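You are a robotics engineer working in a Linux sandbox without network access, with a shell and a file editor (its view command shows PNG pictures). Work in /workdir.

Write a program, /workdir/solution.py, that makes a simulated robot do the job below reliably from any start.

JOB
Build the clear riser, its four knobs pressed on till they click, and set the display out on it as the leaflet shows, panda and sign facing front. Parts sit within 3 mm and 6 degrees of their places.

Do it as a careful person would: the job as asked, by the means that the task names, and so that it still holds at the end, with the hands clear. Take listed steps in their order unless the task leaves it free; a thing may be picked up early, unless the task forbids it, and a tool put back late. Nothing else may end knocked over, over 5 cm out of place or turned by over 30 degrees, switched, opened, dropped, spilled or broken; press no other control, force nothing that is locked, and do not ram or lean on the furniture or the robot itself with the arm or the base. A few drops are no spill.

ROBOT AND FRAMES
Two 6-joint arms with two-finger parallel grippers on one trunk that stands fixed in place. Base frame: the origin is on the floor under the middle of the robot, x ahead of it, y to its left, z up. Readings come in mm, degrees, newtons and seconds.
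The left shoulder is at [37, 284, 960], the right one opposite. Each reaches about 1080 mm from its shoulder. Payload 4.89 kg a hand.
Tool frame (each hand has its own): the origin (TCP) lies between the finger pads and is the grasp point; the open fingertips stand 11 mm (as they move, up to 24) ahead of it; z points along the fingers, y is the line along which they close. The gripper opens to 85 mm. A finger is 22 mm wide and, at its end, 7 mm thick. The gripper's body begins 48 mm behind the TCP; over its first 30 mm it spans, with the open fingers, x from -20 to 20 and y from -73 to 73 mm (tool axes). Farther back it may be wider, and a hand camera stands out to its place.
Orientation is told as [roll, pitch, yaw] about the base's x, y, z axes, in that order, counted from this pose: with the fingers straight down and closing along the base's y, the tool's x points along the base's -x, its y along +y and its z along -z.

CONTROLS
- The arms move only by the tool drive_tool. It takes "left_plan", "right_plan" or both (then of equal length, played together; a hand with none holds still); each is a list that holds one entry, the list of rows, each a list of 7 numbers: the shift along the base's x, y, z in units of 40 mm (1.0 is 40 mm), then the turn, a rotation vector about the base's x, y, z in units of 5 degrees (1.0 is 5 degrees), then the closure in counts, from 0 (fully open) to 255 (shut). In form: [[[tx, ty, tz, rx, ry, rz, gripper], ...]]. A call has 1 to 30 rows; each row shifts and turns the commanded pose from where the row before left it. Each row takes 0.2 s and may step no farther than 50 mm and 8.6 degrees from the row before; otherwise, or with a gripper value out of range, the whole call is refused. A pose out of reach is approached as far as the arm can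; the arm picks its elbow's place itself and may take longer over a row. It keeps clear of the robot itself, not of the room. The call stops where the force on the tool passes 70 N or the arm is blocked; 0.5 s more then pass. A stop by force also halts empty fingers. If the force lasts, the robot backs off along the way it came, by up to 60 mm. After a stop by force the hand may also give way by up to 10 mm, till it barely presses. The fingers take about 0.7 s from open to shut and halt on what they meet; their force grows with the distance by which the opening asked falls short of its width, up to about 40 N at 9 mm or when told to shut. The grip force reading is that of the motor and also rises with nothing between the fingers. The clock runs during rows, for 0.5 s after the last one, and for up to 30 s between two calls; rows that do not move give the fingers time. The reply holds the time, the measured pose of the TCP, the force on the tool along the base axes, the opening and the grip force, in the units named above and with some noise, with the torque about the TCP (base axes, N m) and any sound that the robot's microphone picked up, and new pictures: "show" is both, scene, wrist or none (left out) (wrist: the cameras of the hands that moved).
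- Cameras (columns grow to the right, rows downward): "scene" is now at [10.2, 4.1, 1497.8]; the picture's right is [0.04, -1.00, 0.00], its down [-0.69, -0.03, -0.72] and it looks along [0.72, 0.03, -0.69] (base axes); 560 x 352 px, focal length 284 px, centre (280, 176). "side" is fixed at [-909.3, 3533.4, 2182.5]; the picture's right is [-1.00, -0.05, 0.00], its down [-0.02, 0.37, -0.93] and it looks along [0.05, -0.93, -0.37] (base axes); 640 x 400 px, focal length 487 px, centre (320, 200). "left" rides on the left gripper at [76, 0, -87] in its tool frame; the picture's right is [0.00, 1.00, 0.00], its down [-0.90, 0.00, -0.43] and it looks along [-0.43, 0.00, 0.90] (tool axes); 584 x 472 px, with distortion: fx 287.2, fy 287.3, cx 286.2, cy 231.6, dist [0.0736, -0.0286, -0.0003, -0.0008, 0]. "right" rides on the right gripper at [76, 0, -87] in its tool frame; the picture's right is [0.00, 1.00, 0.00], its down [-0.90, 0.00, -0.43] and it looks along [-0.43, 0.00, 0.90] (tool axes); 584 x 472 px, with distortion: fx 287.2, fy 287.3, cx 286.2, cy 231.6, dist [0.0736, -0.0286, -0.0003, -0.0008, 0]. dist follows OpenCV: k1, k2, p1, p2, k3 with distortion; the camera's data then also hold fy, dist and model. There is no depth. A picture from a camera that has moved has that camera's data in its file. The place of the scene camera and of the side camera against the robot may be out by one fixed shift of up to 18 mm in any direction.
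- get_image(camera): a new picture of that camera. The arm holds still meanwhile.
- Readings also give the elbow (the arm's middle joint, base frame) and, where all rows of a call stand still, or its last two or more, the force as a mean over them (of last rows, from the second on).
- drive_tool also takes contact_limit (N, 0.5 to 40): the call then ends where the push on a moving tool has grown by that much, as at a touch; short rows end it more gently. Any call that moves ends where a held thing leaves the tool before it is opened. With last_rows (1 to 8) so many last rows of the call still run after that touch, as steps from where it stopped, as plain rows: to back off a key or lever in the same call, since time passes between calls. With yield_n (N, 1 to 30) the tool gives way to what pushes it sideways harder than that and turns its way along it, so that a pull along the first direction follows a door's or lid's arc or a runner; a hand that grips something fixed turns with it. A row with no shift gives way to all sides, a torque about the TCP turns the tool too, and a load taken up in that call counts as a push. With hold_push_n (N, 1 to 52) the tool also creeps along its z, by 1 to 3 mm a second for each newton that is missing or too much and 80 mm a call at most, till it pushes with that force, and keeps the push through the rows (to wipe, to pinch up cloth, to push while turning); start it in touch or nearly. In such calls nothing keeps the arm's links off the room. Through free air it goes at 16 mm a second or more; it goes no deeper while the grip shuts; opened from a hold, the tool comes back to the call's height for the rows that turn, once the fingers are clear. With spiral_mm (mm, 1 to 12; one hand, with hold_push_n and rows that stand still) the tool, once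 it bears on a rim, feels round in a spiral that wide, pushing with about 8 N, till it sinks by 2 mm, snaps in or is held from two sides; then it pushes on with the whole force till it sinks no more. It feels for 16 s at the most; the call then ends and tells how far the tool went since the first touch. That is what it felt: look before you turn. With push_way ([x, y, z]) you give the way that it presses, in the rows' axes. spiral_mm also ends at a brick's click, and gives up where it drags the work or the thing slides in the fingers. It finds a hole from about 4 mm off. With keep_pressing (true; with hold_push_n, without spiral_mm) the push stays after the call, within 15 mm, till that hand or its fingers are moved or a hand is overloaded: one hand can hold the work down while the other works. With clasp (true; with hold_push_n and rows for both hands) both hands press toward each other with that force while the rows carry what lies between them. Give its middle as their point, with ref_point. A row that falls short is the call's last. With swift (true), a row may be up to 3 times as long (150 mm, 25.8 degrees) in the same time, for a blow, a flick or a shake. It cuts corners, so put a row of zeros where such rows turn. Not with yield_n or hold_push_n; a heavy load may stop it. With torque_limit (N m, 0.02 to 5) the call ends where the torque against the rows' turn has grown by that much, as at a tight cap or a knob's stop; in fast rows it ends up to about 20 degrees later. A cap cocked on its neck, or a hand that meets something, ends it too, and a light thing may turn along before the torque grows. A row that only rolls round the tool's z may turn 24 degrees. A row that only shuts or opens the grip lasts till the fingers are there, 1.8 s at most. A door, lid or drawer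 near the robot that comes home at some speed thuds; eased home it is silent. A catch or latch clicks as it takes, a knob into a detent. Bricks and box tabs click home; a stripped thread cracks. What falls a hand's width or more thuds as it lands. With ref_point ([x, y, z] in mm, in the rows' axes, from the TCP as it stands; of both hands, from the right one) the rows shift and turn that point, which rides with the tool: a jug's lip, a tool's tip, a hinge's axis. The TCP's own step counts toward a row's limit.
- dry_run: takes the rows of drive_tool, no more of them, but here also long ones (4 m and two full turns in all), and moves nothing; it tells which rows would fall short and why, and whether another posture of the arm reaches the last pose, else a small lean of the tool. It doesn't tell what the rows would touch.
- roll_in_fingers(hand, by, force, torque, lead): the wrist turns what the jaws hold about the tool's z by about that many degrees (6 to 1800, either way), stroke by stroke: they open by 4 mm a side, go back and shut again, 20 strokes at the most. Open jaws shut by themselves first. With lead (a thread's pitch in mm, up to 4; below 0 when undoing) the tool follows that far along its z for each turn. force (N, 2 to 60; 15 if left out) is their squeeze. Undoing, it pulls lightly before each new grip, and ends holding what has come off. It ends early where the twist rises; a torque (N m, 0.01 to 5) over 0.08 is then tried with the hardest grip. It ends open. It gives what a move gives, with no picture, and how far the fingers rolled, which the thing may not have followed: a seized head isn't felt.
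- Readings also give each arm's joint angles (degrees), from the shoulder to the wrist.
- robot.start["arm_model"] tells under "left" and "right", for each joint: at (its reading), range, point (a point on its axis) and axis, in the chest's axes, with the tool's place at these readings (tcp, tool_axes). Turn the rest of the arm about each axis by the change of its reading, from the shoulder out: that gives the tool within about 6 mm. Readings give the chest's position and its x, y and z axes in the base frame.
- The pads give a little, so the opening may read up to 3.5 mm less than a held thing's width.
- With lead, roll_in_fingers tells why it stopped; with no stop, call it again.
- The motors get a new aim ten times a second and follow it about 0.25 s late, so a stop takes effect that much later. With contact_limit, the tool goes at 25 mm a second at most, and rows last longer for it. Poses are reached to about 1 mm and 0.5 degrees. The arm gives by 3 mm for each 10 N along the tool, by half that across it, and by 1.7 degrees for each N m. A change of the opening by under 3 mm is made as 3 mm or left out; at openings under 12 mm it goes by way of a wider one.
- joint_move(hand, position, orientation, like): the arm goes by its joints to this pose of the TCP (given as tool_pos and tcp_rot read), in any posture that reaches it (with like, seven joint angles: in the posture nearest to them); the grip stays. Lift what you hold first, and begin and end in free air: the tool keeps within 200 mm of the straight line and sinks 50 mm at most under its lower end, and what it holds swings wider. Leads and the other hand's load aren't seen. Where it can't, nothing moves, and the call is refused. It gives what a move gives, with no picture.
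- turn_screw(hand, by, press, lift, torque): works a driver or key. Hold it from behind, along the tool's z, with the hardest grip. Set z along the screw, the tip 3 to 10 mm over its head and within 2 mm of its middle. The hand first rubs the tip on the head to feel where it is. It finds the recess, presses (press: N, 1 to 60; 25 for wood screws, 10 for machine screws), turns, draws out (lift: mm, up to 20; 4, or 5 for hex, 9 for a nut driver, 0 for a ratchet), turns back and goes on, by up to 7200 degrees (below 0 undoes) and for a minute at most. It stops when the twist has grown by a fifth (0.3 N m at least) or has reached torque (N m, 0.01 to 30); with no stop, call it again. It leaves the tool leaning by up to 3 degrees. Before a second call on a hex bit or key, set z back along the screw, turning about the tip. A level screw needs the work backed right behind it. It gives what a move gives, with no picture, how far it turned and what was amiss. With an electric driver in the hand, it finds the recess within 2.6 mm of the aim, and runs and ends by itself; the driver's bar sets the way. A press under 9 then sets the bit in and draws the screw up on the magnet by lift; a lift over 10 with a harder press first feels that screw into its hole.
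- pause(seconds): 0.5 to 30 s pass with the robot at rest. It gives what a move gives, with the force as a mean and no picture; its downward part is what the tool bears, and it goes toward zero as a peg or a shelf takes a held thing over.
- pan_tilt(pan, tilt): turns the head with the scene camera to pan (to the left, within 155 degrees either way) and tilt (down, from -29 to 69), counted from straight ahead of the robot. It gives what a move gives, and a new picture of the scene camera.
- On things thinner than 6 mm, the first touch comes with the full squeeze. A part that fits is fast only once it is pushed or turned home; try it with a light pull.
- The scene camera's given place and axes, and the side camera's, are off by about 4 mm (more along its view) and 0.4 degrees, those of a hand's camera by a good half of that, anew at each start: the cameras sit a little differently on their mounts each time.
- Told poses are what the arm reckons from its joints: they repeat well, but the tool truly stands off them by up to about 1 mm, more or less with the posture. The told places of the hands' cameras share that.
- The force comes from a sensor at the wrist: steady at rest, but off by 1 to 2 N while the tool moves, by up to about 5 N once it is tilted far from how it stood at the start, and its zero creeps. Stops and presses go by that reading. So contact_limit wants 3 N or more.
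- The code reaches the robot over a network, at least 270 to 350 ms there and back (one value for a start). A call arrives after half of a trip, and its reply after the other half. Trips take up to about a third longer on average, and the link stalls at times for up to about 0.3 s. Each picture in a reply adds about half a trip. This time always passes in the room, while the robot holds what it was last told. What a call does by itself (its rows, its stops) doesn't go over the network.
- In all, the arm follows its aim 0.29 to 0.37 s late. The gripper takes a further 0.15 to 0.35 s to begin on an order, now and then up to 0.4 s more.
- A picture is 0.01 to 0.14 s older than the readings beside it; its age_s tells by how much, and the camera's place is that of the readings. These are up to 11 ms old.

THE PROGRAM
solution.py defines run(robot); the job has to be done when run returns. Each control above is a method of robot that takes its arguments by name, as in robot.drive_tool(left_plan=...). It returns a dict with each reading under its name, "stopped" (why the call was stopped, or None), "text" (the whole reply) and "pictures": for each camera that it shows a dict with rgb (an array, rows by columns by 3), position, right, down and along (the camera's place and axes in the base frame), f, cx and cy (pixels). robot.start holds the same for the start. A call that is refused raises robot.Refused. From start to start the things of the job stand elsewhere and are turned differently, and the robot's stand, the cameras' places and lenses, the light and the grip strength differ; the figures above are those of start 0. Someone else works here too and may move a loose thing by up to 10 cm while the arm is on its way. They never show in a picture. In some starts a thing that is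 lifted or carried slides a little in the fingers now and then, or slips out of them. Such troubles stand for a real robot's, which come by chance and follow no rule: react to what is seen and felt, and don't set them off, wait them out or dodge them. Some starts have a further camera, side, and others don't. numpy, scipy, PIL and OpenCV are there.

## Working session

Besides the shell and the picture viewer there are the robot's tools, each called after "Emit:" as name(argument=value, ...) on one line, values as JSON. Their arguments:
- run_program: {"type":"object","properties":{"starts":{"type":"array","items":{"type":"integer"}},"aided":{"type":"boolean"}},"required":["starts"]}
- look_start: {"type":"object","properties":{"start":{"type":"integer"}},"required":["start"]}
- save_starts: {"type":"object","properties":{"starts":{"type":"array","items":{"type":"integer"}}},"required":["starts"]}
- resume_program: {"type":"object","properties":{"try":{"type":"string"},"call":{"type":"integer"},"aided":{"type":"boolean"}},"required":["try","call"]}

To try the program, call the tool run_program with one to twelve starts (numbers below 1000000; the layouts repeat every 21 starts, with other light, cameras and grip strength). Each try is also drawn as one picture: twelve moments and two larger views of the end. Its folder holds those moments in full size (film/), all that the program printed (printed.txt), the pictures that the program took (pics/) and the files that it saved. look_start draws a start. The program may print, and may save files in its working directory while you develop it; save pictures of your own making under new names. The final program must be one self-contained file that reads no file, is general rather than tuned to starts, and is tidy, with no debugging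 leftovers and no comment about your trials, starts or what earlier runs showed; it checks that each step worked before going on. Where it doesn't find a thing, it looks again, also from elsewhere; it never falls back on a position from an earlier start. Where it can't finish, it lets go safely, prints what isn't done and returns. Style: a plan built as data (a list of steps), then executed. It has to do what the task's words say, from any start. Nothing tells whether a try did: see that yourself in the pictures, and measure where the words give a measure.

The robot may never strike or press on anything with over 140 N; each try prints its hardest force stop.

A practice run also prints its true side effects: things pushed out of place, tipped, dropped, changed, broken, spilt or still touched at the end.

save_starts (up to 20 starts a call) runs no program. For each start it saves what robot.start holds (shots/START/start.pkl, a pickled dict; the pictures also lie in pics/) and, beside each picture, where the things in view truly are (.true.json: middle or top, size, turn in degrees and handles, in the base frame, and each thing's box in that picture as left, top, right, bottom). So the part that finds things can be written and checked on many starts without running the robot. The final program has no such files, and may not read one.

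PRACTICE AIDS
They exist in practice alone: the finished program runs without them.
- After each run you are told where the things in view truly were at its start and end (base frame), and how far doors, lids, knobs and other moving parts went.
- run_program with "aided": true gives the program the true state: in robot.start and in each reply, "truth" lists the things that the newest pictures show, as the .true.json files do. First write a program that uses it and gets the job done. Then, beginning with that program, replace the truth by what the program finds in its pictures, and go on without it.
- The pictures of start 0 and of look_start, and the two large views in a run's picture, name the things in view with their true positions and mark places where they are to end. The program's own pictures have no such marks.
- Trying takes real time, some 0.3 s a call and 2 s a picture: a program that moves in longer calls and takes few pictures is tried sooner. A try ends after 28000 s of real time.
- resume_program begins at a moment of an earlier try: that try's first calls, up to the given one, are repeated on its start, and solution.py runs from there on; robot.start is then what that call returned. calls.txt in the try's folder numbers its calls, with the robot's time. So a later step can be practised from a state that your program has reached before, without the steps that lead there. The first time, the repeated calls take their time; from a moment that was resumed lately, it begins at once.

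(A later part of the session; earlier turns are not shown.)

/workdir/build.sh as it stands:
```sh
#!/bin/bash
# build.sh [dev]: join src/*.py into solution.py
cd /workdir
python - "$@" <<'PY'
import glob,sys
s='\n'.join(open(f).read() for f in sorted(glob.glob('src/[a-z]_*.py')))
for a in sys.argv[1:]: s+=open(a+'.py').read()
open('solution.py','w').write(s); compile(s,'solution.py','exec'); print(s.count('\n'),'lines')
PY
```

```bash
cd /workdir && sed -n 80,200p dev.py; for d in runs/042_start*; do echo $d; grep PRINT $d/log.txt | cut -c1-150; tail -1 $d/log.txt; done
```

```text
    _pk.dump(_state(), open('end.pkl', 'wb')); _bi.print(len(_S['hist']) - 1, 'setbacks;', _S['hist'][-1:])
def _grade(T):
    get = lambda n: [o for o in T if n in o['name'] and 'block' not in o['name'] and 'rest' not in o['name']]
    pl = get('plinth')[0]; P = level(*pl['centre'][:2], 0, pl['yaw']); loc = lambda o: apply(inverse(P), [o['centre']])[0]
    d = lambda k: (MARKS[k][0], MARKS[k][1] + 35.5)
    want = [('post', (*a, 803), None) for a in POST_HOLES] + [('tin', (*a, 776.8), None) for a in SOCKETS.values()] + [('knob', (*a, 859), None) for a in POST_HOLES]
    pairs = [(np.array(w[:2]), min(get(n), key=lambda o: length(loc(o) - w))['centre'][:2]) for n, w, _ in want[:7] if get(n)]
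    pairs = [(a, b) for a, b in pairs if length(apply(P, [(*a, 0)])[0, :2] - b) < 5]
    if len(pairs) > 2:
        f = least_squares(lambda v: np.concatenate([apply(P @ level(v[0], v[1], 0, v[2]), [(*a, 0)])[0, :2] - b for a, b in pairs] + [v * .2]), np.zeros(3)).x; P = P @ level(f[0], f[1], 0, f[2])
    want += [('sign', (*SLOT, 790), 360), ('deck', (0, 35.5, 860), 360), ('tub', (*d('green tub'), 894), 180), ('tub', (*d('red tub'), 894), 180), ('panda', (*d('panda'), 890), 360), ('dish', (*d('dish'), 860), 180)]
    want += [('truffle', (d('dish')[0], d('dish')[1] + y, 863.8), None) for y in (29, 0, -29)]; out = []
    for n, w, rep in want:
        if not get(n): out.append(n + ' unseen'); continue
        o = min(get(n), key=lambda o: length(loc(o) - w)); e = loc(o) - w; y = ((o['yaw'] - yaw_of(P) + rep / 2) % rep - rep / 2) if rep else 0
        bad = length(e) > 3 or abs(y) > 6 or o.get('tilt', 0) > 6
        if bad or length(e) > 1.8 or abs(y) > 3: out.append('%s%s %s y%.0f t%s' % ('BAD ' * int(bad), n, e.round(1).tolist() if length(e) < 15 else 'far', y, o.get('tilt', 0)))
    return '; '.join(out) or 'all within 1.8'
_run2 = run
def run(robot):
    _run2(robot)
    T = robot.get_image(camera='scene').get('truth')
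    if T: _pk.dump(T, open('endtruth.pkl', 'wb')); _log('PRINT GRADE', _grade(T))
runs/042_start121
1219.6 PRINT The riser is built and the display is set out.
1219.6 END cpu 73 calls 445 pics 112
runs/042_start122
1216.8 PRINT The riser is built and the display is set out.
1216.8 END cpu 85 calls 491 pics 116
runs/042_start123
1250.7 PRINT lay truffle 3 in the dish: the truffle slipped out of the fingers; trying again
1427.6 PRINT The riser is built and the display is set out.
1427.6 END cpu 85 calls 540 pics 138
runs/042_start124
1090.5 PRINT The riser is built and the display is set out.
1090.5 END cpu 68 calls 431 pics 108
runs/042_start126
 755.4 PRINT set knob 4 on its post: the knob is not where it was; trying again
1227.0 PRINT The riser is built and the display is set out.
1227.0 END cpu 74 calls 463 pics 118
runs/042_start127
 673.5 PRINT set knob 2 on its post: the knob slipped out of the fingers; trying again
1311.3 PRINT The riser is built and the display is set out.
1311.3 END cpu 90 calls 485 pics 125
runs/042_start128
1186.6 PRINT The riser is built and the display is set out.
1186.6 END cpu 74 calls 437 pics 112
runs/042_start129
1179.4 PRINT lay truffle 2 in the dish: the truffle slipped out of the fingers; trying again
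1289.4 PRINT lay truffle 2 in the dish: the fingers did not close on the truffle as they should; trying again
1343.2 PRINT lay truffle 2 in the dish: the truffle slipped out of the fingers; trying again
1344.3 PRINT lay truffle 2 in the dish: the right arm did not get through (stopped in row 3 (right hand): the held thing left the tool; the commanded 
1400.4 PRINT lay truffle 2 in the dish: the fingers did not close on the truffle as they should; trying again
1461.9 PRINT lay truffle 2 in the dish: the fingers met something above the truffle; trying again
1547.1 PRINT lay truffle 3 in the dish: the dish is not where it was; trying again
1728.8 PRINT lay truffle 3 in the dish: the fingers met something above the truffle; trying again
1797.6 PRINT lay truffle 3 in the dish: the truffle is not where it was; trying again
1854.5 PRINT lay truffle 3 in the dish: the fingers did not close on the truffle as they should; trying again
1910.5 PRINT lay truffle 3 in the dish: the fingers did not close on the truffle as they should; trying again
1966.6 PRINT lay truffle 3 in the dish: the fingers did not close on the truffle as they should; trying again
2027.1 PRINT lay truffle 3 in the dish: the fingers met something above the truffle; trying again
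2090.2 PRINT lay truffle 3 in the dish: the fingers met something above the truffle; trying again
2153.0 PRINT lay truffle 3 in the dish: the fingers met something above the truffle; trying again
2217.7 PRINT lay truffle 3 in the dish: the fingers met something above the truffle; trying again
2275.6 PRINT lay truffle 3 in the dish: the fingers did not close on the truffle as they should; trying again
2341.1 PRINT look the display over: the truffle is not where it was; trying again
2388.8 PRINT look the display over: the truffle is not where it was; trying again
2436.0 PRINT look the display over: the truffle is not where it was; trying again
2535.6 PRINT Stopped: there is no way to get at the truffle. Not done: look the display over; move the hands clear
2535.6 END cpu 232 calls 963 pics 321
runs/042_start130
 739.2 PRINT set knob 4 on its post: the knob slipped out of the fingers; trying again
1275.7 PRINT The riser is built and the display is set out.
1275.7 END cpu 77 calls 479 pics 122
runs/042_start131
1055.5 PRINT The riser is built and the display is set out.
1055.5 END cpu 69 calls 408 pics 107
runs/042_start132
1089.9 PRINT The riser is built and the display is set out.
1089.9 END cpu 71 calls 424 pics 107
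runs/042_start133
 448.4 PRINT set the yellow tin in its socket: the yellow tin is not where it was; trying again
1211.7 PRINT The riser is built and the display is set out.
1211.7 END cpu 71 calls 465 pics 116
```

```bash
cd /workdir && for d in runs/033_start* runs/029_start*; do echo -n "$d: "; awk '/STEP lay the deck/{f=1} /STEP set knob 1/{f=0} f' $d/log.txt > /tmp/x.txt; echo -n "$(grep -c contact_limit /tmp/x.txt) "; grep -E "refine deck" /tmp/x.txt | sed 's/.*err/err/' | tr '\n' '|' | cut -c1-250; echo; done
```

```text
runs/033_start109: 2 err [1.5 0.8 1.4] yaw -0.2 tilt 1.2/0|err [1.  1.  0.9] yaw 0.0 tilt 0.9/0|err [ 0.6  0.9 -1.1] yaw 0.4 tilt 12.5/0|err [  9.8   0.7 -15. ] yaw -4.3 tilt 19.5/0|err [-0.4  0.1  0.3] yaw 0.2 tilt 0.4/0|err [-0.4  0.1  0.3] yaw 0.2 tilt 0.4/0|err [-0.4

runs/033_start110: 2 err [-0.8  1.1 -0.2] yaw -0.3 tilt 0.8/1|err [-0.8  1.2 -0.2] yaw -0.3 tilt 0.8/1|err [-2.1 -0.1 -3.7] yaw -1.6 tilt 13.0/1|err [ 1.8  1.3 -0.7] yaw -2.4 tilt 9.1/1|err [-1.2  1.8  0.4] yaw -0.2 tilt 0.3/0|err [-1.2  1.8  0.4] yaw -0.2 tilt 0.3/0|err

runs/033_start111: 2 err [ 0.  -0.4  0.2] yaw -0.5 tilt 0.7/1|err [ 0.  -0.4  0.2] yaw -0.5 tilt 0.7/1|err [ 0.  -0.4  0.2] yaw -0.5 tilt 0.7/1|err [-0.2  0.5  1. ] yaw 0.7 tilt 13.2/1|err [ 0.2 -0.8  0.1] yaw 0.0 tilt 0.1/0|err [ 0.2 -0.8  0.1] yaw 0.0 tilt 0.1/0|err [ 

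runs/033_start112: 2 err [-0.8 -0.6 -0.9] yaw -0.5 tilt 0.9/1|err [-0.8 -0.6 -0.9] yaw -0.5 tilt 0.9/1|err [-1.4 -1.3  0.1] yaw -0.5 tilt 6.7/1|err [-1.7 -1.2 -1.8] yaw -0.3 tilt 6.1/1|err [-0.1 -0.8  0.5] yaw -0.4 tilt 0.5/1|err [-0.1 -0.8  0.5] yaw -0.4 tilt 0.5/1|err 

runs/033_start113: 2 err [0.6 0.6 0.9] yaw -0.3 tilt 0.8/1|err [0.5 0.6 0.8] yaw -0.2 tilt 1.2/1|err [ 0.1  0.5 -1. ] yaw -0.1 tilt 11.8/1|err [  2.5  -0.7 -18.8] yaw -3.4 tilt 9.7/1|err [-0.9  0.3  0.1] yaw -0.1 tilt 0.3/0|err [-0.9  0.3  0.1] yaw -0.1 tilt 0.3/0|err [-

runs/033_start114: 2 err [2.1 0.1 0.4] yaw -0.3 tilt 0.9/1|err [2.1 0.4 0.5] yaw 0.2 tilt 1.9/1|err [ 1.9  0.3 -0.1] yaw 0.4 tilt 7.7/1|err [  0.1  -0.2 -17. ] yaw -0.9 tilt 13.3/1|err [0.7 0.1 0.3] yaw 0.2 tilt 0.2/0|err [0.7 0.1 0.3] yaw 0.2 tilt 0.2/0|err [0.7 0.1 0.3

runs/033_start115: 2 err [ 0.4  0.6 -0.9] yaw 0.2 tilt 0.3/0|err [ 0.6 -0.2 -0.1] yaw 0.2 tilt 1.0/0|err [ -3.5   3.8 -15.5] yaw 2.1 tilt 1.5/0|err [  3.5   0.9 -15.4] yaw -2.1 tilt 5.8/0|err [-0.3  0.   0.2] yaw -0.3 tilt 0.2/0|err [-0.3  0.   0.2] yaw -0.3 tilt 0.2/0|e

runs/033_start116: 2 err [ 0.2 -0.6  0.6] yaw 0.2 tilt 0.6/1|err [ 0.2 -0.6  0.6] yaw 0.2 tilt 0.6/1|err [ 0.2 -0.6  0.6] yaw 0.2 tilt 0.6/1|err [ 0.2 -0.6  0.6] yaw 0.2 tilt 0.6/1|err [-0.5 -0.9 -0.7] yaw 0.2 tilt 0.2/0|err [-0.5 -0.9 -0.7] yaw 0.2 tilt 0.2/0|err [-0.5 

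runs/033_start117: 2 err [0.4 0.3 0.3] yaw -0.7 tilt 0.9/1|err [0.4 0.3 0.3] yaw -0.7 tilt 0.9/1|err [ -6.1  -0.8 -14. ] yaw -1.3 tilt 3.4/1|err [ 2.1  2.7 -9.8] yaw -1.8 tilt 4.4/1|err [-0.6  0.9  0.5] yaw -0.5 tilt 0.2/0|err [-0.6  0.9  0.5] yaw -0.5 tilt 0.2/0|err [-0

runs/033_start118: 2 err [0.7 0.4 0.9] yaw -0.5 tilt 0.9/1|err [0.7 0.4 0.9] yaw -0.4 tilt 0.9/1|err [ -1.8  -0.2 -12.3] yaw -1.9 tilt 3.8/1|err [ 5.9  2.4 -8.5] yaw -4.3 tilt 4.4/1|err [0.1 0.4 0.3] yaw -0.3 tilt 0.1/0|err [0.1 0.4 0.3] yaw -0.3 tilt 0.1/0|err [0.1 0.4 

runs/033_start119: 2 err [ 0.8 -0.4  0.6] yaw -0.6 tilt 0.3/0|err [ 0.8 -0.4  0.6] yaw -0.7 tilt 0.3/0|err [ -5.1  -3.3 -17.2] yaw 1.7 tilt 4.1/0|err [  0.2   0.1 -15.1] yaw -2.9 tilt 2.1/0|err [0.5 0.4 0.3] yaw 0.1 tilt 0.2/0|err [0.5 0.4 0.3] yaw 0.1 tilt 0.2/0|err [0.

runs/033_start120: 2 err [0.9 0.3 1. ] yaw -0.6 tilt 1.0/1|err [0.9 0.3 1. ] yaw -0.6 tilt 1.0/1|err [ 0.3  0.3 -1.6] yaw -0.3 tilt 13.3/1|err [  8.5   0.1 -15.1] yaw -4.8 tilt 19.6/1|err [ 0.8 -0.3  0.4] yaw -0.5 tilt 0.2/0|err [ 0.8 -0.3  0.4] yaw -0.5 tilt 0.2/0|err [

runs/029_start84: 2 err [ 0.1 -0.4 -0.6] yaw -0.5 tilt 0.4/0|err [ 0.1 -0.4 -0.6] yaw -0.5 tilt 0.4/0|err [-0.3 -0.2 -1.8] yaw -0.4 tilt 2.4/0|err [-1.5  0.1 -6.3] yaw 0.2 tilt 13.1/0|err [ 0.2 -0.3  0. ] yaw 0.1 tilt 0.3/0|err [ 0.2 -0.3  0. ] yaw 0.1 tilt 0.3/0|err [ 

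runs/029_start85: 2 err [1.7 0.3 0.4] yaw -0.5 tilt 1.0/1|err [1.7 0.3 0.4] yaw -0.5 tilt 1.0/1|err [ -2.9  -2.3 -17. ] yaw -0.6 tilt 4.4/1|err [  1.4  -0.2 -13.9] yaw -1.3 tilt 4.4/1|err [1.3 0.  0.2] yaw -0.3 tilt 0.2/0|err [1.3 0.  0.2] yaw -0.3 tilt 0.2/0|err [1.3 0

runs/029_start86: 2 err [-0.9  0.2 -0.4] yaw 0.3 tilt 0.8/1|err [-0.9  0.2 -0.5] yaw 0.3 tilt 0.8/1|err [-2.4  0.3 -4.1] yaw 1.8 tilt 12.0/1|err [ -2.6  -3.4 -18.6] yaw 0.4 tilt 0.4/1|err [ 0.7 -0.3  0.3] yaw -0.2 tilt 0.1/0|err [ 0.7 -0.3  0.3] yaw -0.2 tilt 0.1/0|err 

runs/029_start87: 2 err [ 0.3  0.1 -0.4] yaw -0.3 tilt 0.3/1|err [ 0.3  0.1 -0.3] yaw -0.3 tilt 0.3/1|err [ 0.3  0.2 -0.3] yaw -0.3 tilt 0.6/1|err [ -0.7  -1.7 -16.4] yaw -0.3 tilt 6.4/1|err [-0.4  0.7 -0.3] yaw -0.1 tilt 0.2/0|err [-0.4  0.7 -0.3] yaw -0.1 tilt 0.2/0|e

runs/029_start88: 2 err [ 1.1 -0.6  1.6] yaw -0.4 tilt 1.1/0|err [ 0.8 -0.4  1.3] yaw -0.2 tilt 1.2/0|err [ 0.8 -0.5  0.5] yaw 0.2 tilt 10.2/0|err [  4.1  -1.9 -18.9] yaw -3.4 tilt 10.8/0|err [-0.2 -1.5  0. ] yaw -0.0 tilt 0.3/0|err [-0.2 -1.5  0. ] yaw -0.0 tilt 0.3/0|

runs/029_start89: 2 err [-0.4 -0.3  0. ] yaw 0.1 tilt 0.8/1|err [-0.4 -0.2  0. ] yaw 0.1 tilt 0.7/1|err [-1.7 -0.2 -3.2] yaw 1.3 tilt 12.9/1|err [ -3.   -3.2 -16.8] yaw 0.1 tilt 1.6/1|err [ 0.  -0.4 -0.2] yaw 0.0 tilt 0.4/0|err [ 0.  -0.4 -0.2] yaw 0.0 tilt 0.4/0|err [ 

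runs/029_start90: 2 err [-0.2  0.2  0. ] yaw 0.3 tilt 0.7/0|err [-0.2  0.2  0. ] yaw 0.3 tilt 0.7/0|err [-0.6  0.8  0.7] yaw 1.0 tilt 10.1/0|err [ -5.6  -2.8 -22. ] yaw -0.0 tilt 4.2/0|err [0.6 0.1 0.2] yaw 0.2 tilt 0.1/0|err [0.6 0.1 0.2] yaw 0.2 tilt 0.1/0|err [0.6 0.

runs/029_start91: 2 err [ 0.6 -0.2  0.2] yaw 0.1 tilt 0.8/1|err [ 0.6 -0.2  0.2] yaw 0.1 tilt 0.8/1|err [-1.4  0.3 -6.8] yaw 1.0 tilt 13.1/1|err [-1.3  0.3 -6.6] yaw 0.9 tilt 12.4/1|err [ 0.4 -0.1 -0.1] yaw 0.4 tilt 0.1/0|err [ 0.4 -0.1 -0.1] yaw 0.4 tilt 0.1/0|err [ 0.

runs/029_start92: 2 err [-0.6 -0.5 -0.4] yaw 0.2 tilt 0.6/1|err [-0.6 -0.5 -0.4] yaw 0.2 tilt 0.6/1|err [-0.6 -0.5 -0.4] yaw 0.2 tilt 0.6/1|err [ -3.1   0.1 -11.4] yaw 1.4 tilt 13.8/1|err [-1.  -0.5  0.7] yaw -0.3 tilt 0.4/0|err [-1.  -0.5  0.7] yaw -0.3 tilt 0.4/0|err 

runs/029_start93: 2 err [ 0.5 -0.5  0.3] yaw -0.7 tilt 1.2/1|err [ 0.5 -0.5  0.3] yaw -0.7 tilt 1.2/1|err [-1.9 -1.2 -7.8] yaw -1.0 tilt 9.8/1|err [  9.4  -0.9 -14.9] yaw -4.3 tilt 17.0/1|err [-1.  -0.9  0.1] yaw -0.2 tilt 0.4/0|err [-1.  -0.9  0.1] yaw -0.2 tilt 0.4/0|

runs/029_start94: 2 err [0.1 1.5 0.4] yaw 0.5 tilt 0.3/0|err [0.5 0.4 1.5] yaw 0.2 tilt 0.9/0|err [ -0.9   3.2 -13.1] yaw 0.2 tilt 3.9/0|err [ -0.9   0.9 -13.2] yaw -0.8 tilt 5.3/0|err [-0.1  1.   0.1] yaw 0.1 tilt 0.3/0|err [-0.1  1.   0.1] yaw 0.1 tilt 0.3/0|err [-0.1

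runs/029_start95: 2 err [-0.2 -0.5 -0.6] yaw 0.1 tilt 0.2/0|err [-0.2 -0.5 -0.6] yaw 0.1 tilt 0.2/0|err [ -2.6   0.1 -10.8] yaw 1.3 tilt 12.3/0|err [ -3.6   0.2 -12.5] yaw 1.8 tilt 16.1/0|err [-0.4  0.1  0.2] yaw 0.0 tilt 0.2/0|err [-0.4  0.1  0.2] yaw 0.0 tilt 0.2/0|er
```

```bash
cd /workdir && ls runs/042_start121 | grep -v '^p[0-9]' ; ls runs/042_start121/film | head -20; ./build.sh && python -m pyflakes solution.py 2>&1 | head; awk 'length>100' solution.py | wc -l; grep -n -i -E "start [0-9]|trial|debug|TODO|pickle|open\(" solution.py; df -h /workdir | tail -1
```

```text
calls.txt
end.pkl
film
film.png
log.txt
pics
printed.txt
solution.py
00_0s.png
01_47s.png
02_96s.png
03_129s.png
04_195s.png
05_290s.png
06_416s.png
07_572s.png
08_795s.png
09_936s.png
10_1100s.png
11_1220s.png
2134 lines
python3.13: No module named pyflakes
0
839:        def residuals(trial):
840:            moved = motion(trial) @ undo
844:        values = least_squares(lambda trial: np.r_[residuals(trial), trial * reach / 4], values,
932:    def adopt(trial):
933:        (x, y, yaw), lens.error = np.split(trial * spread, [3])
942:        def residuals(trial):
943:            adopt(trial)
946:                                  + [trial * reach / 8] * 8)
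/dev/vda        252G   16G   66G  20% /
```

```bash
cd /workdir && sed -i 's/\btrial\b/guess/g' src/c_vision.py && grep -n "guess" src/*.py && ./build.sh && awk 'length>100' solution.py | wc -l && cp -r src src_045
```

```text
src/c_vision.py:354:        def residuals(guess):
src/c_vision.py:355:            moved = motion(guess) @ undo
src/c_vision.py:359:        values = least_squares(lambda guess: np.r_[residuals(guess), guess * reach / 4], values,
src/c_vision.py:447:    def adopt(guess):
src/c_vision.py:448:        (x, y, yaw), lens.error = np.split(guess * spread, [3])
src/c_vision.py:457:        def residuals(guess):
src/c_vision.py:458:            adopt(guess)
src/c_vision.py:461:                                  + [guess * reach / 8] * 8)
2134 lines
0
```

Emit:
run_program(starts=[134,135,136,137,138,139,140,141,142,143,144,145])

```text
start 134: the program ran to its end; ended at 2011 s after 636 calls; force stops 0; side effects: none; picture: runs/045_start134/film.png
truly, at the start (base frame, mm): riser plinth middle [863.0, 41.0, 756.0], turned -91.0 degrees; riser post middle [970.0, 463.0, 801.0], turned -107.0 degrees; riser post middle [957.0, 417.0, 801.0], turned -107.0 degrees; riser post middle [943.0, 371.0, 801.0], turned -107.0 degrees; riser post middle [929.0, 325.0, 801.0], turned -107.0 degrees; clear riser deck middle [679.0, 57.0, 755.0], turned -89.0 degrees; small cocoa tub middle [898.0, -401.0, 784.0], turned 128.0 degrees; small cocoa tub middle [796.0, -337.0, 784.0], turned 56.0 degrees; panda ornament middle [684.0, -174.0, 780.0], turned 160.0 degrees; oblong sweet dish middle [903.0, -241.0, 750.0], turned -82.0 degrees; foil truffle middle [802.0, -417.0, 750.0], turned -132.0 degrees; foil truffle middle [651.0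, -275.0, 750.0], turned -36.0 degrees; roast sample tin middle [773.0, 341.0, 771.0], turned -169.0 degrees; roast sample tin middle [858.0, 456.0, 771.0], turned -63.0 degrees; roast sample tin middle [697.0, 459.0, 771.0], turned 175.0 degrees; cocoa sign middle [690.0, -366.0, 776.0], turned -90.0 degrees
truly, at the end (base frame, mm): riser plinth middle [807.0, 49.0, 756.0], turned -90.0 degrees; riser post middle [804.0, -113.0, 803.0], turned -150.0 degrees; riser post middle [804.0, 212.0, 803.0], turned -119.0 degrees; riser post middle [879.0, -113.0, 803.0], turned -150.0 degrees; riser post middle [880.0, 212.0, 803.0], turned -120.0 degrees; clear riser deck middle [842.0, 49.0, 860.0], turned -90.0 degrees; small cocoa tub middle [898.0, -401.0, 784.0], turned 128.0 degrees; small cocoa tub middle [796.0, -337.0, 784.0], turned 56.0 degrees; panda ornament middle [684.0, -174.0, 780.0], turned 160.0 degrees; oblong sweet dish middle [903.0, -241.0, 750.0], turned -82.0 degrees; foil truffle middle [802.0, -417.0, 750.0], turned -132.0 degrees; foil truffle middle [651.0, -275.0, 750.0], turned -36.0 degrees; foil truffle middle [842.0, -480.0, 750.0], turned 173.0 degrees; roast sample tin middle [747.0, 174.0, 777.0], turned 176.0 degrees; roast sample tin middle [747.0, 104.0, 777.0], turned -94.0 degrees; roast sample tin middle [748.0, 35.0, 777.0], turned 129.0 degrees
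set knob 1 on its post: the fingers did not close on the knob as they should; trying again
set knob 1 on its post: the fingertips do not bear on the knob; trying again
set knob 1 on its post: the fingertips do not bear on the knob; trying again
Stopped: there is no way to reach the knob. Not done: set knob 1 on its post; set knob 2 on its post; set knob 3 on its post; set knob 4 on its post; press knob 1 till it clicks; press knob 2 till it clicks; press knob 3 till it clicks; press knob 4 till it clicks; measure the riser; set the green tub on its mark; set the red tub on its mark; set the dish on its mark; set the panda on its mark; lay truffle 1 in the dish; lay truffle 2 in the dish; lay truffle 3 in the dish; look the display over; move the hands clear

start 135: the program ran to its end; ended at 1215 s after 448 calls; force stops 0; side effects: none; picture: runs/045_start135/film.png
truly, at the start (base frame, mm): riser plinth middle [868.0, 160.0, 756.0], turned -88.0 degrees; riser post middle [930.0, 543.0, 801.0], turned -90.0 degrees; riser post middle [930.0, 495.0, 801.0], turned -90.0 degrees; riser post middle [930.0, 447.0, 801.0], turned -90.0 degrees; riser post middle [930.0, 399.0, 801.0], turned -90.0 degrees; clear riser deck middle [679.0, 146.0, 755.0], turned -93.0 degrees; small cocoa tub middle [777.0, -241.0, 784.0], turned -162.0 degrees; small cocoa tub middle [1050.0, -4.0, 784.0], turned -148.0 degrees; panda ornament middle [710.0, -342.0, 780.0], turned 80.0 degrees; oblong sweet dish middle [833.0, -131.0, 750.0], turned -102.0 degrees; foil truffle middle [929.0, -337.0, 750.0], turned -25.0 degrees; foil truffle middle [714.0, -112.0, 750.0], turned -139.0 degrees; foil truffle middle [882.0, -364.0, 750.0], turned -139.0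 degrees; roast sample tin middle [1003.0, 465.0, 771.0], turned -16.0 degrees; roast sample tin middle [1004.0, 602.0, 771.0], turned -48.0 degrees; roast sample tin middle [688.0, 537.0, 771.0], turned -92.0 degrees
truly, at the end (base frame, mm): riser plinth middle [802.0, 133.0, 756.0], turned -89.0 degrees; riser post middle [803.0, -30.0, 803.0], turned -134.0 degrees; riser post middle [796.0, 296.0, 803.0], turned -104.0 degrees; riser post middle [878.0, -28.0, 803.0], turned -164.0 degrees; riser post middle [872.0, 297.0, 803.0], turned -104.0 degrees; clear riser deck middle [836.0, 133.0, 860.0], turned -89.0 degrees; small cocoa tub middle [831.0, 246.0, 894.0], turned -89.0 degrees; small cocoa tub middle [834.0, 178.0, 894.0], turned -89.0 degrees; panda ornament middle [835.0, 104.0, 890.0], turned -89.0 degrees; oblong sweet dish middle [836.0, 30.0, 860.0], turned -90.0 degrees; foil truffle middle [808.0, 30.0, 864.0], turned -14.0 degrees; foil truffle middle [837.0, 29.0, 864.0], turned -138.0 degrees; foil truffle middle [865.0, 31.0, 864.0], turned -125.0 degrees; roast sample tin middle [739.0, 257.0, 777.0], turned -30.0 degrees; roast sample tin middle [741.0, 187.0, 777.0], turned -77.0 degrees; roast sample tin middle [743.0, 117.0, 777.0], turned -135.0 degrees
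set the panda on its mark: the panda is not where it was; trying again
The riser is built and the display is set out.

start 136: the program ran to its end; ended at 1289 s after 497 calls; force stops 0; side effects: none; picture: runs/045_start136/film.png
truly, at the start (base frame, mm): riser plinth middle [879.0, -82.0, 756.0], turned -88.0 degrees; riser post middle [926.0, 342.0, 801.0], turned -90.0 degrees; riser post middle [926.0, 294.0, 801.0], turned -90.0 degrees; riser post middle [926.0, 246.0, 801.0], turned -90.0 degrees; riser post middle [926.0, 198.0, 801.0], turned -90.0 degrees; clear riser deck middle [679.0, -59.0, 755.0], turned -94.0 degrees; small cocoa tub middle [659.0, -307.0, 784.0], turned 81.0 degrees; small cocoa tub middle [929.0, -353.0, 784.0], turned 166.0 degrees; panda ornament middle [995.0, -523.0, 780.0], turned 15.0 degrees; oblong sweet dish middle [770.0, -337.0, 750.0], turned -99.0 degrees; foil truffle middle [924.0, -545.0, 750.0], turned -28.0 degrees; foil truffle middle [1087.0, -240.0, 750.0], turned -71.0 degrees; foil truffle middle [686.0, -568.0, 750.0], turned -59.0 degrees; roast sample tin middle [733.0, 293.0, 771.0], turned -134.0 degrees; roast sample tin middle [848.0, 405.0, 771.0], turned -91.0 degrees; roast sample tin middle [1002.0, 275.0, 771.0], turned -15.0 degrees
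truly, at the end (base frame, mm): riser plinth middle [803.0, -43.0, 756.0], turned -90.0 degrees; riser post middle [800.0, -205.0, 803.0], turned -120.0 degrees; riser post middle [801.0, 121.0, 803.0], turned -105.0 degrees; riser post middle [877.0, -205.0, 803.0], turned -165.0 degrees; riser post middle [877.0, 120.0, 803.0], turned -90.0 degrees; clear riser deck middle [838.0, -42.0, 860.0], turned -90.0 degrees; small cocoa tub middle [835.0, 70.0, 894.0], turned 90.0 degrees; small cocoa tub middle [835.0, 0.0, 894.0], turned -90.0 degrees; panda ornament middle [836.0, -71.0, 890.0], turned -91.0 degrees; oblong sweet dish middle [836.0, -146.0, 860.0], turned -90.0 degrees; foil truffle middle [807.0, -147.0, 864.0], turned 2.0 degrees; foil truffle middle [836.0, -146.0, 864.0], turned 4.0 degrees; foil truffle middle [865.0, -146.0, 864.0], turned -15.0 degrees; roast sample tin middle [744.0, 82.0, 777.0], turned -149.0 degrees; roast sample tin middle [745.0, 12.0, 777.0], turned -122.0 degrees; roast sample tin middle [743.0, -57.0, 777.0], turned -61.0 degrees
The riser is built and the display is set out.

start 137: the program ran to its end; ended at 1171 s after 454 calls; force stops 0; side effects: none; picture: runs/045_start137/film.png
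truly, at the start (base frame, mm): riser plinth middle [902.0, 46.0, 756.0], turned -84.0 degrees; riser post middle [972.0, 455.0, 801.0], turned -107.0 degrees; riser post middle [958.0, 409.0, 801.0], turned -107.0 degrees; riser post middle [944.0, 363.0, 801.0], turned -107.0 degrees; riser post middle [931.0, 317.0, 801.0], turned -107.0 degrees; clear riser deck middle [683.0, 17.0, 755.0], turned -91.0 degrees; small cocoa tub middle [1014.0, -379.0, 784.0], turned 84.0 degrees; small cocoa tub middle [858.0, -399.0, 784.0], turned 72.0 degrees; panda ornament middle [641.0, -236.0, 780.0], turned 44.0 degrees; oblong sweet dish middle [828.0, -221.0, 750.0], turned 86.0 degrees; foil truffle middle [654.0, -432.0, 750.0], turned 106.0 degrees; foil truffle middle [1060.0, -166.0, 750.0], turned 11.0 degrees; foil truffle middle [907.0, -324.0, 750.0], turned 112.0 degrees; roast sample tin middle [652.0, 304.0, 771.0], turned -32.0 degrees; roast sample tin middle [776.0, 438.0, 771.0], turned -52.0 degrees; roast sample tin middle [778.0, 339.0, 771.0], turned 149.0 degrees
truly, at the end (base frame, mm): riser plinth middle [801.0, 13.0, 756.0], turned -89.0 degrees; riser post middle [801.0, -151.0, 803.0], turned -149.0 degrees; riser post middle [795.0, 176.0, 803.0], turned -119.0 degrees; riser post middle [877.0, -149.0, 803.0], turned -149.0 degrees; riser post middle [872.0, 177.0, 803.0], turned -105.0 degrees; clear riser deck middle [835.0, 13.0, 860.0], turned -89.0 degrees; small cocoa tub middle [831.0, 126.0, 894.0], turned 91.0 degrees; small cocoa tub middle [832.0, 56.0, 894.0], turned 91.0 degrees; panda ornament middle [833.0, -15.0, 890.0], turned -88.0 degrees; oblong sweet dish middle [836.0, -89.0, 860.0], turned 91.0 degrees; foil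 truffle middle [836.0, -89.0, 864.0], turned 86.0 degrees; foil truffle middle [808.0, -90.0, 864.0], turned 141.0 degrees; roast sample tin middle [739.0, 136.0, 777.0], turned -45.0 degrees; roast sample tin middle [741.0, 66.0, 777.0], turned -82.0 degrees; roast sample tin middle [742.0, -4.0, 777.0], turned 105.0 degrees; cocoa sign middle [743.0, -100.0, 790.0], turned -89.0 degrees
The riser is built and the display is set out.

start 138: the program ran to its end; ended at 888 s after 309 calls; force stops 0; side effects: none; picture: runs/045_start138/film.png
truly, at the start (base frame, mm): riser plinth middle [899.0, 6.0, 756.0], turned -84.0 degrees; riser post middle [978.0, 448.0, 801.0], turned -117.0 degrees; riser post middle [956.0, 406.0, 801.0], turned -117.0 degrees; riser post middle [934.0, 363.0, 801.0], turned -117.0 degrees; riser post middle [912.0, 320.0, 801.0], turned -117.0 degrees; clear riser deck middle [684.0, 4.0, 755.0], turned -86.0 degrees; small cocoa tub middle [924.0, -241.0, 784.0], turned -80.0 degrees; small cocoa tub middle [745.0, -460.0, 784.0], turned 82.0 degrees; panda ornament middle [660.0, -250.0, 780.0], turned -177.0 degrees; oblong sweet dish middle [840.0, -370.0, 750.0], turned -171.0 degrees; foil truffle middle [1047.0, -221.0, 750.0], turned 85.0 degrees; foil truffle middle [622.0, -331.0, 750.0], turned 33.0 degrees; foil truffle middle [961.0, -365.0, 750.0], turned 94.0 degrees; roast sample tin middle [689.0, 517.0, 771.0], turned -92.0 degrees; roast sample tin middle [636.0, 395.0, 771.0], turned -30.0 degrees; roast sample tin middle [731.0, 243.0, 771.0], turned -105.0 degrees
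truly, at the end (base frame, mm): riser plinth middle [805.0, 12.0, 756.0], turned -89.0 degrees; riser post middle [978.0, 448.0, 801.0], turned -117.0 degrees; riser post middle [956.0, 406.0, 801.0], turned -117.0 degrees; riser post middle [1149.0, -102.0, 748.0], turned 7.0 degrees; riser post middle [876.0, 175.0, 803.0], turned -134.0 degrees; clear riser deck middle [623.0, 3.0, 755.0], turned -90.0 degrees; small cocoa tub middle [924.0, -241.0, 784.0], turned -80.0 degrees; small cocoa tub middle [745.0, -460.0, 784.0], turned 82.0 degrees; panda ornament middle [660.0, -250.0, 780.0], turned -177.0 degrees; oblong sweet dish middle [840.0, -370.0, 750.0], turned -171.0 degrees; foil truffle middle [622.0, -331.0, 750.0], turned 33.0 degrees; foil truffle middle [961.0, -365.0, 750.0], turned 94.0 degrees; roast sample tin middle [689.0, 517.0, 771.0], turned -92.0 degrees; roast sample tin middle [636.0, 395.0, 771.0], turned -30.0 degrees; roast sample tin middle [731.0, 243.0, 771.0], turned -105.0 degrees; cocoa sign middle [684.0, -346.0, 776.0], turned -77.0 degrees
stand post 2 in the plinth: the post slipped out of the fingers; trying again
Stopped: the post is nowhere to be seen. Not done: stand post 2 in the plinth; stand post 3 in the plinth; stand post 4 in the plinth; stand the sign in its slot; set the yellow tin in its socket; set the orange tin in its socket; set the blue tin in its socket; check that the posts stand straight; lay the deck on the posts; set knob 1 on its post; set knob 2 on its post; set knob 3 on its post; set knob 4 on its post; press knob 1 till it clicks; press knob 2 till it clicks; press knob 3 till it clicks; press knob 4 till it clicks; measure the riser; set the green tub on its mark; set the red tub on its mark; set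 the dish on its mark; set the panda on its mark; lay truffle 1 in the dish; lay truffle 2 in the dish; lay truffle 3 in the dish; look the display over; move the hands clear

start 139: the program ran to its end; ended at 1347 s after 507 calls; force stops 0; side effects: none; picture: runs/045_start139/film.png
truly, at the start (base frame, mm): riser plinth middle [1009.0, -107.0, 756.0], turned -170.0 degrees; riser post middle [941.0, 372.0, 801.0], turned -102.0 degrees; riser post middle [931.0, 325.0, 801.0], turned -102.0 degrees; riser post middle [921.0, 278.0, 801.0], turned -102.0 degrees; riser post middle [911.0, 231.0, 801.0], turned -102.0 degrees; clear riser deck middle [690.0, 36.0, 755.0], turned -90.0 degrees; small cocoa tub middle [650.0, -210.0, 784.0], turned 112.0 degrees; small cocoa tub middle [755.0, -474.0, 784.0], turned -90.0 degrees; panda ornament middle [737.0, -272.0, 780.0], turned -63.0 degrees; oblong sweet dish middle [835.0, -364.0, 750.0], turned 82.0 degrees; foil truffle middle [951.0, -471.0, 750.0], turned -77.0 degrees; foil truffle middle [601.0, -108.0, 750.0], turned -79.0 degrees; foil truffle middle [749.0, -392.0, 750.0], turned 156.0 degrees; roast sample tin middle [653.0, 381.0, 771.0], turned -5.0 degrees; roast sample tin middle [791.0, 489.0, 771.0], turned 13.0 degrees; roast sample tin middle [805.0, 201.0, 771.0], turned 44.0 degrees
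truly, at the end (base frame, mm): riser plinth middle [801.0, -22.0, 756.0], turned -91.0 degrees; riser post middle [795.0, -185.0, 803.0], turned -136.0 degrees; riser post middle [801.0, 141.0, 803.0], turned -121.0 degrees; riser post middle [871.0, -186.0, 803.0], turned 179.0 degrees; riser post middle [877.0, 139.0, 803.0], turned -106.0 degrees; clear riser deck middle [835.0, -23.0, 860.0], turned -91.0 degrees; small cocoa tub middle [835.0, 89.0, 894.0], turned 89.0 degrees; small cocoa tub middle [834.0, 20.0, 894.0], turned -91.0 degrees; panda ornament middle [833.0, -52.0, 890.0], turned -92.0 degrees; oblong sweet dish middle [831.0, -126.0, 860.0], turned 90.0 degrees; foil truffle middle [860.0, -125.0, 864.0], turned -35.0 degrees; foil truffle middle [832.0, -126.0, 864.0], turned -81.0 degrees; foil truffle middle [803.0, -125.0, 864.0], turned 163.0 degrees; roast sample tin middle [744.0, 104.0, 777.0], turned -22.0 degrees; roast sample tin middle [743.0, 34.0, 777.0], turned -18.0 degrees; roast sample tin middle [741.0, -36.0, 777.0], turned 28.0 degrees
draw the plinth within reach: the plinth slipped out of the fingers; trying again
The riser is built and the display is set out.

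start 140: the program ran to its end; ended at 1303 s after 506 calls; force stops 0; side effects: none; picture: runs/045_start140/film.png
truly, at the start (base frame, mm): riser plinth middle [864.0, 37.0, 756.0], turned -89.0 degrees; riser post middle [942.0, 489.0, 801.0], turned -87.0 degrees; riser post middle [944.0, 441.0, 801.0], turned -87.0 degrees; riser post middle [947.0, 393.0, 801.0], turned -87.0 degrees; riser post middle [950.0, 346.0, 801.0], turned -87.0 degrees; clear riser deck middle [682.0, 41.0, 755.0], turned -94.0 degrees; small cocoa tub middle [1092.0, -207.0, 784.0], turned 73.0 degrees; small cocoa tub middle [883.0, -325.0, 784.0], turned 129.0 degrees; panda ornament middle [963.0, -440.0, 780.0], turned -172.0 degrees; oblong sweet dish middle [718.0, -218.0, 750.0], turned -84.0 degrees; foil truffle middle [907.0, -198.0, 750.0], turned 55.0 degrees; foil truffle middle [758.0, -366.0, 750.0], turned 70.0 degrees; foil truffle middle [1039.0, -336.0, 750.0], turned 180.0 degrees; roast sample tin middle [783.0, 536.0, 771.0], turned 44.0 degrees; roast sample tin middle [746.0, 451.0, 771.0], turned 39.0 degrees; roast sample tin middle [752.0, 365.0, 771.0], turned -37.0 degrees
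truly, at the end (base frame, mm): riser plinth middle [806.0, 50.0, 756.0], turned -89.0 degrees; riser post middle [805.0, -113.0, 803.0], turned -119.0 degrees; riser post middle [802.0, 213.0, 803.0], turned -105.0 degrees; riser post middle [881.0, -113.0, 803.0], turned -150.0 degrees; riser post middle [878.0, 214.0, 803.0], turned -89.0 degrees; clear riser deck middle [840.0, 50.0, 860.0], turned -89.0 degrees; small cocoa tub middle [837.0, 161.0, 894.0], turned 90.0 degrees; small cocoa tub middle [837.0, 94.0, 894.0], turned 91.0 degrees; panda ornament middle [839.0, 22.0, 890.0], turned -90.0 degrees; oblong sweet dish middle [839.0, -53.0, 860.0], turned -90.0 degrees; foil truffle middle [840.0, -53.0, 864.0], turned 85.0 degrees; foil truffle middle [811.0, -53.0, 864.0], turned 76.0 degrees; foil truffle middle [869.0, -53.0, 864.0], turned 180.0 degrees; roast sample tin middle [746.0, 174.0, 777.0], turned 30.0 degrees; roast sample tin middle [745.0, 103.0, 777.0], turned 9.0 degrees; roast sample tin middle [746.0, 33.0, 777.0], turned -80.0 degrees
set the blue tin in its socket: the blue tin is not where it was; trying again
The riser is built and the display is set out.

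start 141: the program ran to its end; ended at 1313 s after 513 calls; force stops 0; side effects: none; picture: runs/045_start141/film.png
truly, at the start (base frame, mm): riser plinth middle [875.0, 36.0, 756.0], turned -90.0 degrees; riser post middle [942.0, 480.0, 801.0], turned -76.0 degrees; riser post middle [954.0, 434.0, 801.0], turned -76.0 degrees; riser post middle [966.0, 387.0, 801.0], turned -76.0 degrees; riser post middle [977.0, 341.0, 801.0], turned -76.0 degrees; clear riser deck middle [687.0, 76.0, 755.0], turned -85.0 degrees; small cocoa tub middle [1053.0, -120.0, 784.0], turned -71.0 degrees; small cocoa tub middle [1010.0, -218.0, 784.0], turned -65.0 degrees; panda ornament middle [832.0, -387.0, 780.0], turned 15.0 degrees; oblong sweet dish middle [699.0, -214.0, 750.0], turned 146.0 degrees; foil truffle middle [911.0, -384.0, 750.0], turned 100.0 degrees; foil truffle middle [916.0, -304.0, 750.0], turned -106.0 degrees; foil truffle middle [710.0, -455.0, 750.0], turned -163.0 degrees; roast sample tin middle [985.0, 269.0, 771.0], turned 3.0 degrees; roast sample tin middle [721.0, 375.0, 771.0], turned -129.0 degrees; roast sample tin middle [732.0, 490.0, 771.0], turned 178.0 degrees
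truly, at the end (base frame, mm): riser plinth middle [803.0, 59.0, 756.0], turned -90.0 degrees; riser post middle [800.0, -104.0, 803.0], turned -120.0 degrees; riser post middle [800.0, 222.0, 803.0], turned -90.0 degrees; riser post middle [876.0, -104.0, 803.0], turned -135.0 degrees; riser post middle [876.0, 222.0, 803.0], turned -90.0 degrees; clear riser deck middle [838.0, 59.0, 860.0], turned -90.0 degrees; small cocoa tub middle [835.0, 170.0, 894.0], turned -90.0 degrees; small cocoa tub middle [834.0, 101.0, 894.0], turned -90.0 degrees; panda ornament middle [836.0, 30.0, 890.0], turned -90.0 degrees; oblong sweet dish middle [835.0, -45.0, 860.0], turned 89.0 degrees; foil truffle middle [806.0, -45.0, 864.0], turned 113.0 degrees; foil truffle middle [835.0, -45.0, 864.0], turned -62.0 degrees; roast sample tin middle [744.0, 183.0, 777.0], turned 3.0 degrees; roast sample tin middle [743.0, 114.0, 777.0], turned -143.0 degrees; roast sample tin middle [743.0, 42.0, 777.0], turned 133.0 degrees; cocoa sign middle [743.0, -51.0, 790.0], turned -90.0 degrees
set the panda on its mark: the panda is not where it was; trying again
The riser is built and the display is set out.

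start 142: the program ran to its end; ended at 1220 s after 455 calls; force stops 0; side effects: none; picture: runs/045_start142/film.png
truly, at the start (base frame, mm): riser plinth middle [998.0, -77.0, 756.0], turned 3.0 degrees; riser post middle [937.0, 489.0, 801.0], turned -101.0 degrees; riser post middle [927.0, 442.0, 801.0], turned -101.0 degrees; riser post middle [918.0, 395.0, 801.0], turned -101.0 degrees; riser post middle [909.0, 348.0, 801.0], turned -101.0 degrees; clear riser deck middle [682.0, 28.0, 755.0], turned -90.0 degrees; small cocoa tub middle [990.0, -247.0, 784.0], turned -21.0 degrees; small cocoa tub middle [774.0, -450.0, 784.0], turned -56.0 degrees; panda ornament middle [877.0, -475.0, 780.0], turned -95.0 degrees; oblong sweet dish middle [1001.0, -384.0, 750.0], turned 140.0 degrees; foil truffle middle [734.0, -340.0, 750.0], turned 19.0 degrees; foil truffle middle [851.0, -222.0, 750.0], turned 99.0 degrees; foil truffle middle [873.0, -290.0, 750.0], turned -133.0 degrees; roast sample tin middle [716.0, 414.0, 771.0], turned 134.0 degrees; roast sample tin middle [749.0, 311.0, 771.0], turned 110.0 degrees; roast sample tin middle [787.0, 120.0, 771.0], turned 122.0 degrees
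truly, at the end (base frame, mm): riser plinth middle [805.0, 14.0, 756.0], turned -88.0 degrees; riser post middle [808.0, -149.0, 803.0], turned -147.0 degrees; riser post middle [797.0, 177.0, 803.0], turned -118.0 degrees; riser post middle [884.0, -147.0, 803.0], turned -163.0 degrees; riser post middle [873.0, 179.0, 803.0], turned -118.0 degrees; clear riser deck middle [840.0, 15.0, 860.0], turned -88.0 degrees; small cocoa tub middle [833.0, 127.0, 894.0], turned -88.0 degrees; small cocoa tub middle [835.0, 58.0, 894.0], turned -88.0 degrees; panda ornament middle [837.0, -13.0, 890.0], turned -88.0 degrees; oblong sweet dish middle [841.0, -88.0, 860.0], turned 92.0 degrees; foil truffle middle [869.0, -88.0, 864.0], turned 36.0 degrees; foil truffle middle [840.0, -89.0, 864.0], turned 101.0 degrees; foil truffle middle [812.0, -89.0, 864.0], turned -115.0 degrees; roast sample tin middle [741.0, 138.0, 777.0], turned 121.0 degrees; roast sample tin middle [743.0, 67.0, 777.0], turned 97.0 degrees; roast sample tin middle [746.0, -3.0, 777.0], turned 94.0 degrees
set knob 1 on its post: the fingers did not close on the knob as they should; trying again
The riser is built and the display is set out.

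start 143: the program ran to its end; ended at 1381 s after 508 calls; force stops 0; side effects: none; picture: runs/045_start143/film.png
truly, at the start (base frame, mm): riser plinth middle [867.0, 47.0, 756.0], turned -90.0 degrees; riser post middle [971.0, 443.0, 801.0], turned -107.0 degrees; riser post middle [957.0, 397.0, 801.0], turned -107.0 degrees; riser post middle [943.0, 351.0, 801.0], turned -107.0 degrees; riser post middle [929.0, 305.0, 801.0], turned -107.0 degrees; clear riser deck middle [677.0, 39.0, 755.0], turned -91.0 degrees; small cocoa tub middle [1036.0, -65.0, 784.0], turned -69.0 degrees; small cocoa tub middle [1039.0, -158.0, 784.0], turned -139.0 degrees; panda ornament middle [703.0, -442.0, 780.0], turned -54.0 degrees; oblong sweet dish middle [857.0, -232.0, 750.0], turned -127.0 degrees; foil truffle middle [1008.0, -310.0, 750.0], turned -138.0 degrees; foil truffle middle [979.0, -374.0, 750.0], turned 77.0 degrees; foil truffle middle [700.0, -199.0, 750.0], turned -94.0 degrees; roast sample tin middle [679.0, 376.0, 771.0], turned 99.0 degrees; roast sample tin middle [742.0, 525.0, 771.0], turned -11.0 degrees; roast sample tin middle [686.0, 280.0, 771.0], turned 149.0 degrees
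truly, at the end (base frame, mm): riser plinth middle [805.0, 40.0, 756.0], turned -90.0 degrees; riser post middle [803.0, -122.0, 803.0], turned -150.0 degrees; riser post middle [802.0, 204.0, 803.0], turned -119.0 degrees; riser post middle [879.0, -122.0, 803.0], turned -179.0 degrees; riser post middle [878.0, 204.0, 803.0], turned -120.0 degrees; clear riser deck middle [840.0, 41.0, 860.0], turned -90.0 degrees; small cocoa tub middle [837.0, 153.0, 894.0], turned -90.0 degrees; small cocoa tub middle [838.0, 84.0, 894.0], turned -90.0 degrees; panda ornament middle [839.0, 14.0, 890.0], turned -89.0 degrees; oblong sweet dish middle [838.0, -62.0, 860.0], turned -90.0 degrees; foil truffle middle [809.0, -62.0, 864.0], turned -124.0 degrees; foil truffle middle [867.0, -62.0, 864.0], turned 74.0 degrees; foil truffle middle [838.0, -62.0, 864.0], turned -78.0 degrees; roast sample tin middle [745.0, 166.0, 777.0], turned 84.0 degrees; roast sample tin middle [747.0, 95.0, 777.0], turned -41.0 degrees; roast sample tin middle [746.0, 25.0, 777.0], turned 105.0 degrees
bring forward what the riser would shut off: the green tub is not where it was; trying again
bring forward what the riser would shut off: the green tub is not where it was put; trying again
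The riser is built and the display is set out.

start 144: the program ran to its end; ended at 1506 s after 559 calls; force stops 0; side effects: none; picture: runs/045_start144/film.png
truly, at the start (base frame, mm): riser plinth middle [1011.0, 112.0, 756.0], turned 0.0 degrees; riser post middle [922.0, 512.0, 801.0], turned -84.0 degrees; riser post middle [927.0, 464.0, 801.0], turned -84.0 degrees; riser post middle [931.0, 416.0, 801.0], turned -84.0 degrees; riser post middle [936.0, 368.0, 801.0], turned -84.0 degrees; clear riser deck middle [733.0, 150.0, 755.0], turned -88.0 degrees; small cocoa tub middle [884.0, -71.0, 784.0], turned 137.0 degrees; small cocoa tub middle [828.0, -299.0, 784.0], turned 123.0 degrees; panda ornament middle [914.0, -353.0, 780.0], turned -173.0 degrees; oblong sweet dish middle [869.0, -190.0, 750.0], turned -43.0 degrees; foil truffle middle [984.0, -145.0, 750.0], turned -117.0 degrees; foil truffle middle [618.0, -182.0, 750.0], turned 113.0 degrees; foil truffle middle [750.0, -373.0, 750.0], turned 168.0 degrees; roast sample tin middle [935.0, 653.0, 771.0], turned 1.0 degrees; roast sample tin middle [678.0, 536.0, 771.0], turned 92.0 degrees; roast sample tin middle [866.0, 254.0, 771.0], turned -21.0 degrees
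truly, at the end (base frame, mm): riser plinth middle [809.0, 82.0, 756.0], turned -88.0 degrees; riser post middle [813.0, -81.0, 803.0], turned -117.0 degrees; riser post middle [799.0, 244.0, 803.0], turned -102.0 degrees; riser post middle [889.0, -78.0, 803.0], turned -133.0 degrees; riser post middle [875.0, 248.0, 803.0], turned -87.0 degrees; clear riser deck middle [844.0, 83.0, 860.0], turned -87.0 degrees; small cocoa tub middle [837.0, 195.0, 894.0], turned 93.0 degrees; small cocoa tub middle [840.0, 126.0, 894.0], turned 92.0 degrees; panda ornament middle [842.0, 55.0, 890.0], turned -87.0 degrees; oblong sweet dish middle [847.0, -21.0, 860.0], turned -88.0 degrees; foil truffle middle [846.0, -19.0, 864.0], turned -56.0 degrees; foil truffle middle [818.0, -21.0, 864.0], turned 115.0 degrees; foil truffle middle [876.0, -18.0, 864.0], turned -163.0 degrees; roast sample tin middle [744.0, 204.0, 777.0], turned -12.0 degrees; roast sample tin middle [747.0, 134.0, 777.0], turned 64.0 degrees; roast sample tin middle [749.0, 63.0, 777.0], turned -50.0 degrees
lay truffle 2 in the dish: the truffle is not where it was; trying again
look the display over: the green tub is not where it was; trying again
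The riser is built and the display is set out.

start 145: the program ran to its end; ended at 1199 s after 475 calls; force stops 0; side effects: none; picture: runs/045_start145/film.png
truly, at the start (base frame, mm): riser plinth middle [881.0, 57.0, 756.0], turned -83.0 degrees; riser post middle [919.0, 457.0, 801.0], turned -68.0 degrees; riser post middle [937.0, 413.0, 801.0], turned -68.0 degrees; riser post middle [955.0, 368.0, 801.0], turned -68.0 degrees; riser post middle [973.0, 323.0, 801.0], turned -68.0 degrees; clear riser deck middle [686.0, 15.0, 755.0], turned -89.0 degrees; small cocoa tub middle [961.0, -199.0, 784.0], turned -113.0 degrees; small cocoa tub middle [720.0, -431.0, 784.0], turned 135.0 degrees; panda ornament middle [941.0, -403.0, 780.0], turned 138.0 degrees; oblong sweet dish middle [784.0, -215.0, 750.0], turned -94.0 degrees; foil truffle middle [1028.0, -256.0, 750.0], turned 113.0 degrees; foil truffle middle [892.0, -232.0, 750.0], turned 153.0 degrees; foil truffle middle [963.0, -276.0, 750.0], turned 82.0 degrees; roast sample tin middle [771.0, 555.0, 771.0], turned 111.0 degrees; roast sample tin middle [731.0, 393.0, 771.0], turned -1.0 degrees; roast sample tin middle [667.0, 374.0, 771.0], turned 72.0 degrees
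truly, at the end (base frame, mm): riser plinth middle [806.0, 53.0, 756.0], turned -89.0 degrees; riser post middle [807.0, -110.0, 803.0], turned -104.0 degrees; riser post middle [801.0, 215.0, 803.0], turned -74.0 degrees; riser post middle [882.0, -109.0, 803.0], turned -149.0 degrees; riser post middle [877.0, 217.0, 803.0], turned -75.0 degrees; clear riser deck middle [841.0, 53.0, 860.0], turned -89.0 degrees; small cocoa tub middle [838.0, 165.0, 894.0], turned -89.0 degrees; small cocoa tub middle [839.0, 97.0, 894.0], turned 91.0 degrees; panda ornament middle [838.0, 24.0, 890.0], turned -90.0 degrees; oblong sweet dish middle [840.0, -50.0, 860.0], turned -89.0 degrees; foil truffle middle [840.0, -50.0, 864.0], turned 169.0 degrees; foil truffle middle [811.0, -51.0, 864.0], turned 107.0 degrees; roast sample tin middle [745.0, 177.0, 777.0], turned 97.0 degrees; roast sample tin middle [746.0, 107.0, 777.0], turned -30.0 degrees; roast sample tin middle [746.0, 37.0, 777.0], turned 28.0 degrees; cocoa sign middle [748.0, -59.0, 790.0], turned -89.0 degrees
lay truffle 2 in the dish: the truffle is not where it was; trying again
The riser is built and the display is set out.
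```

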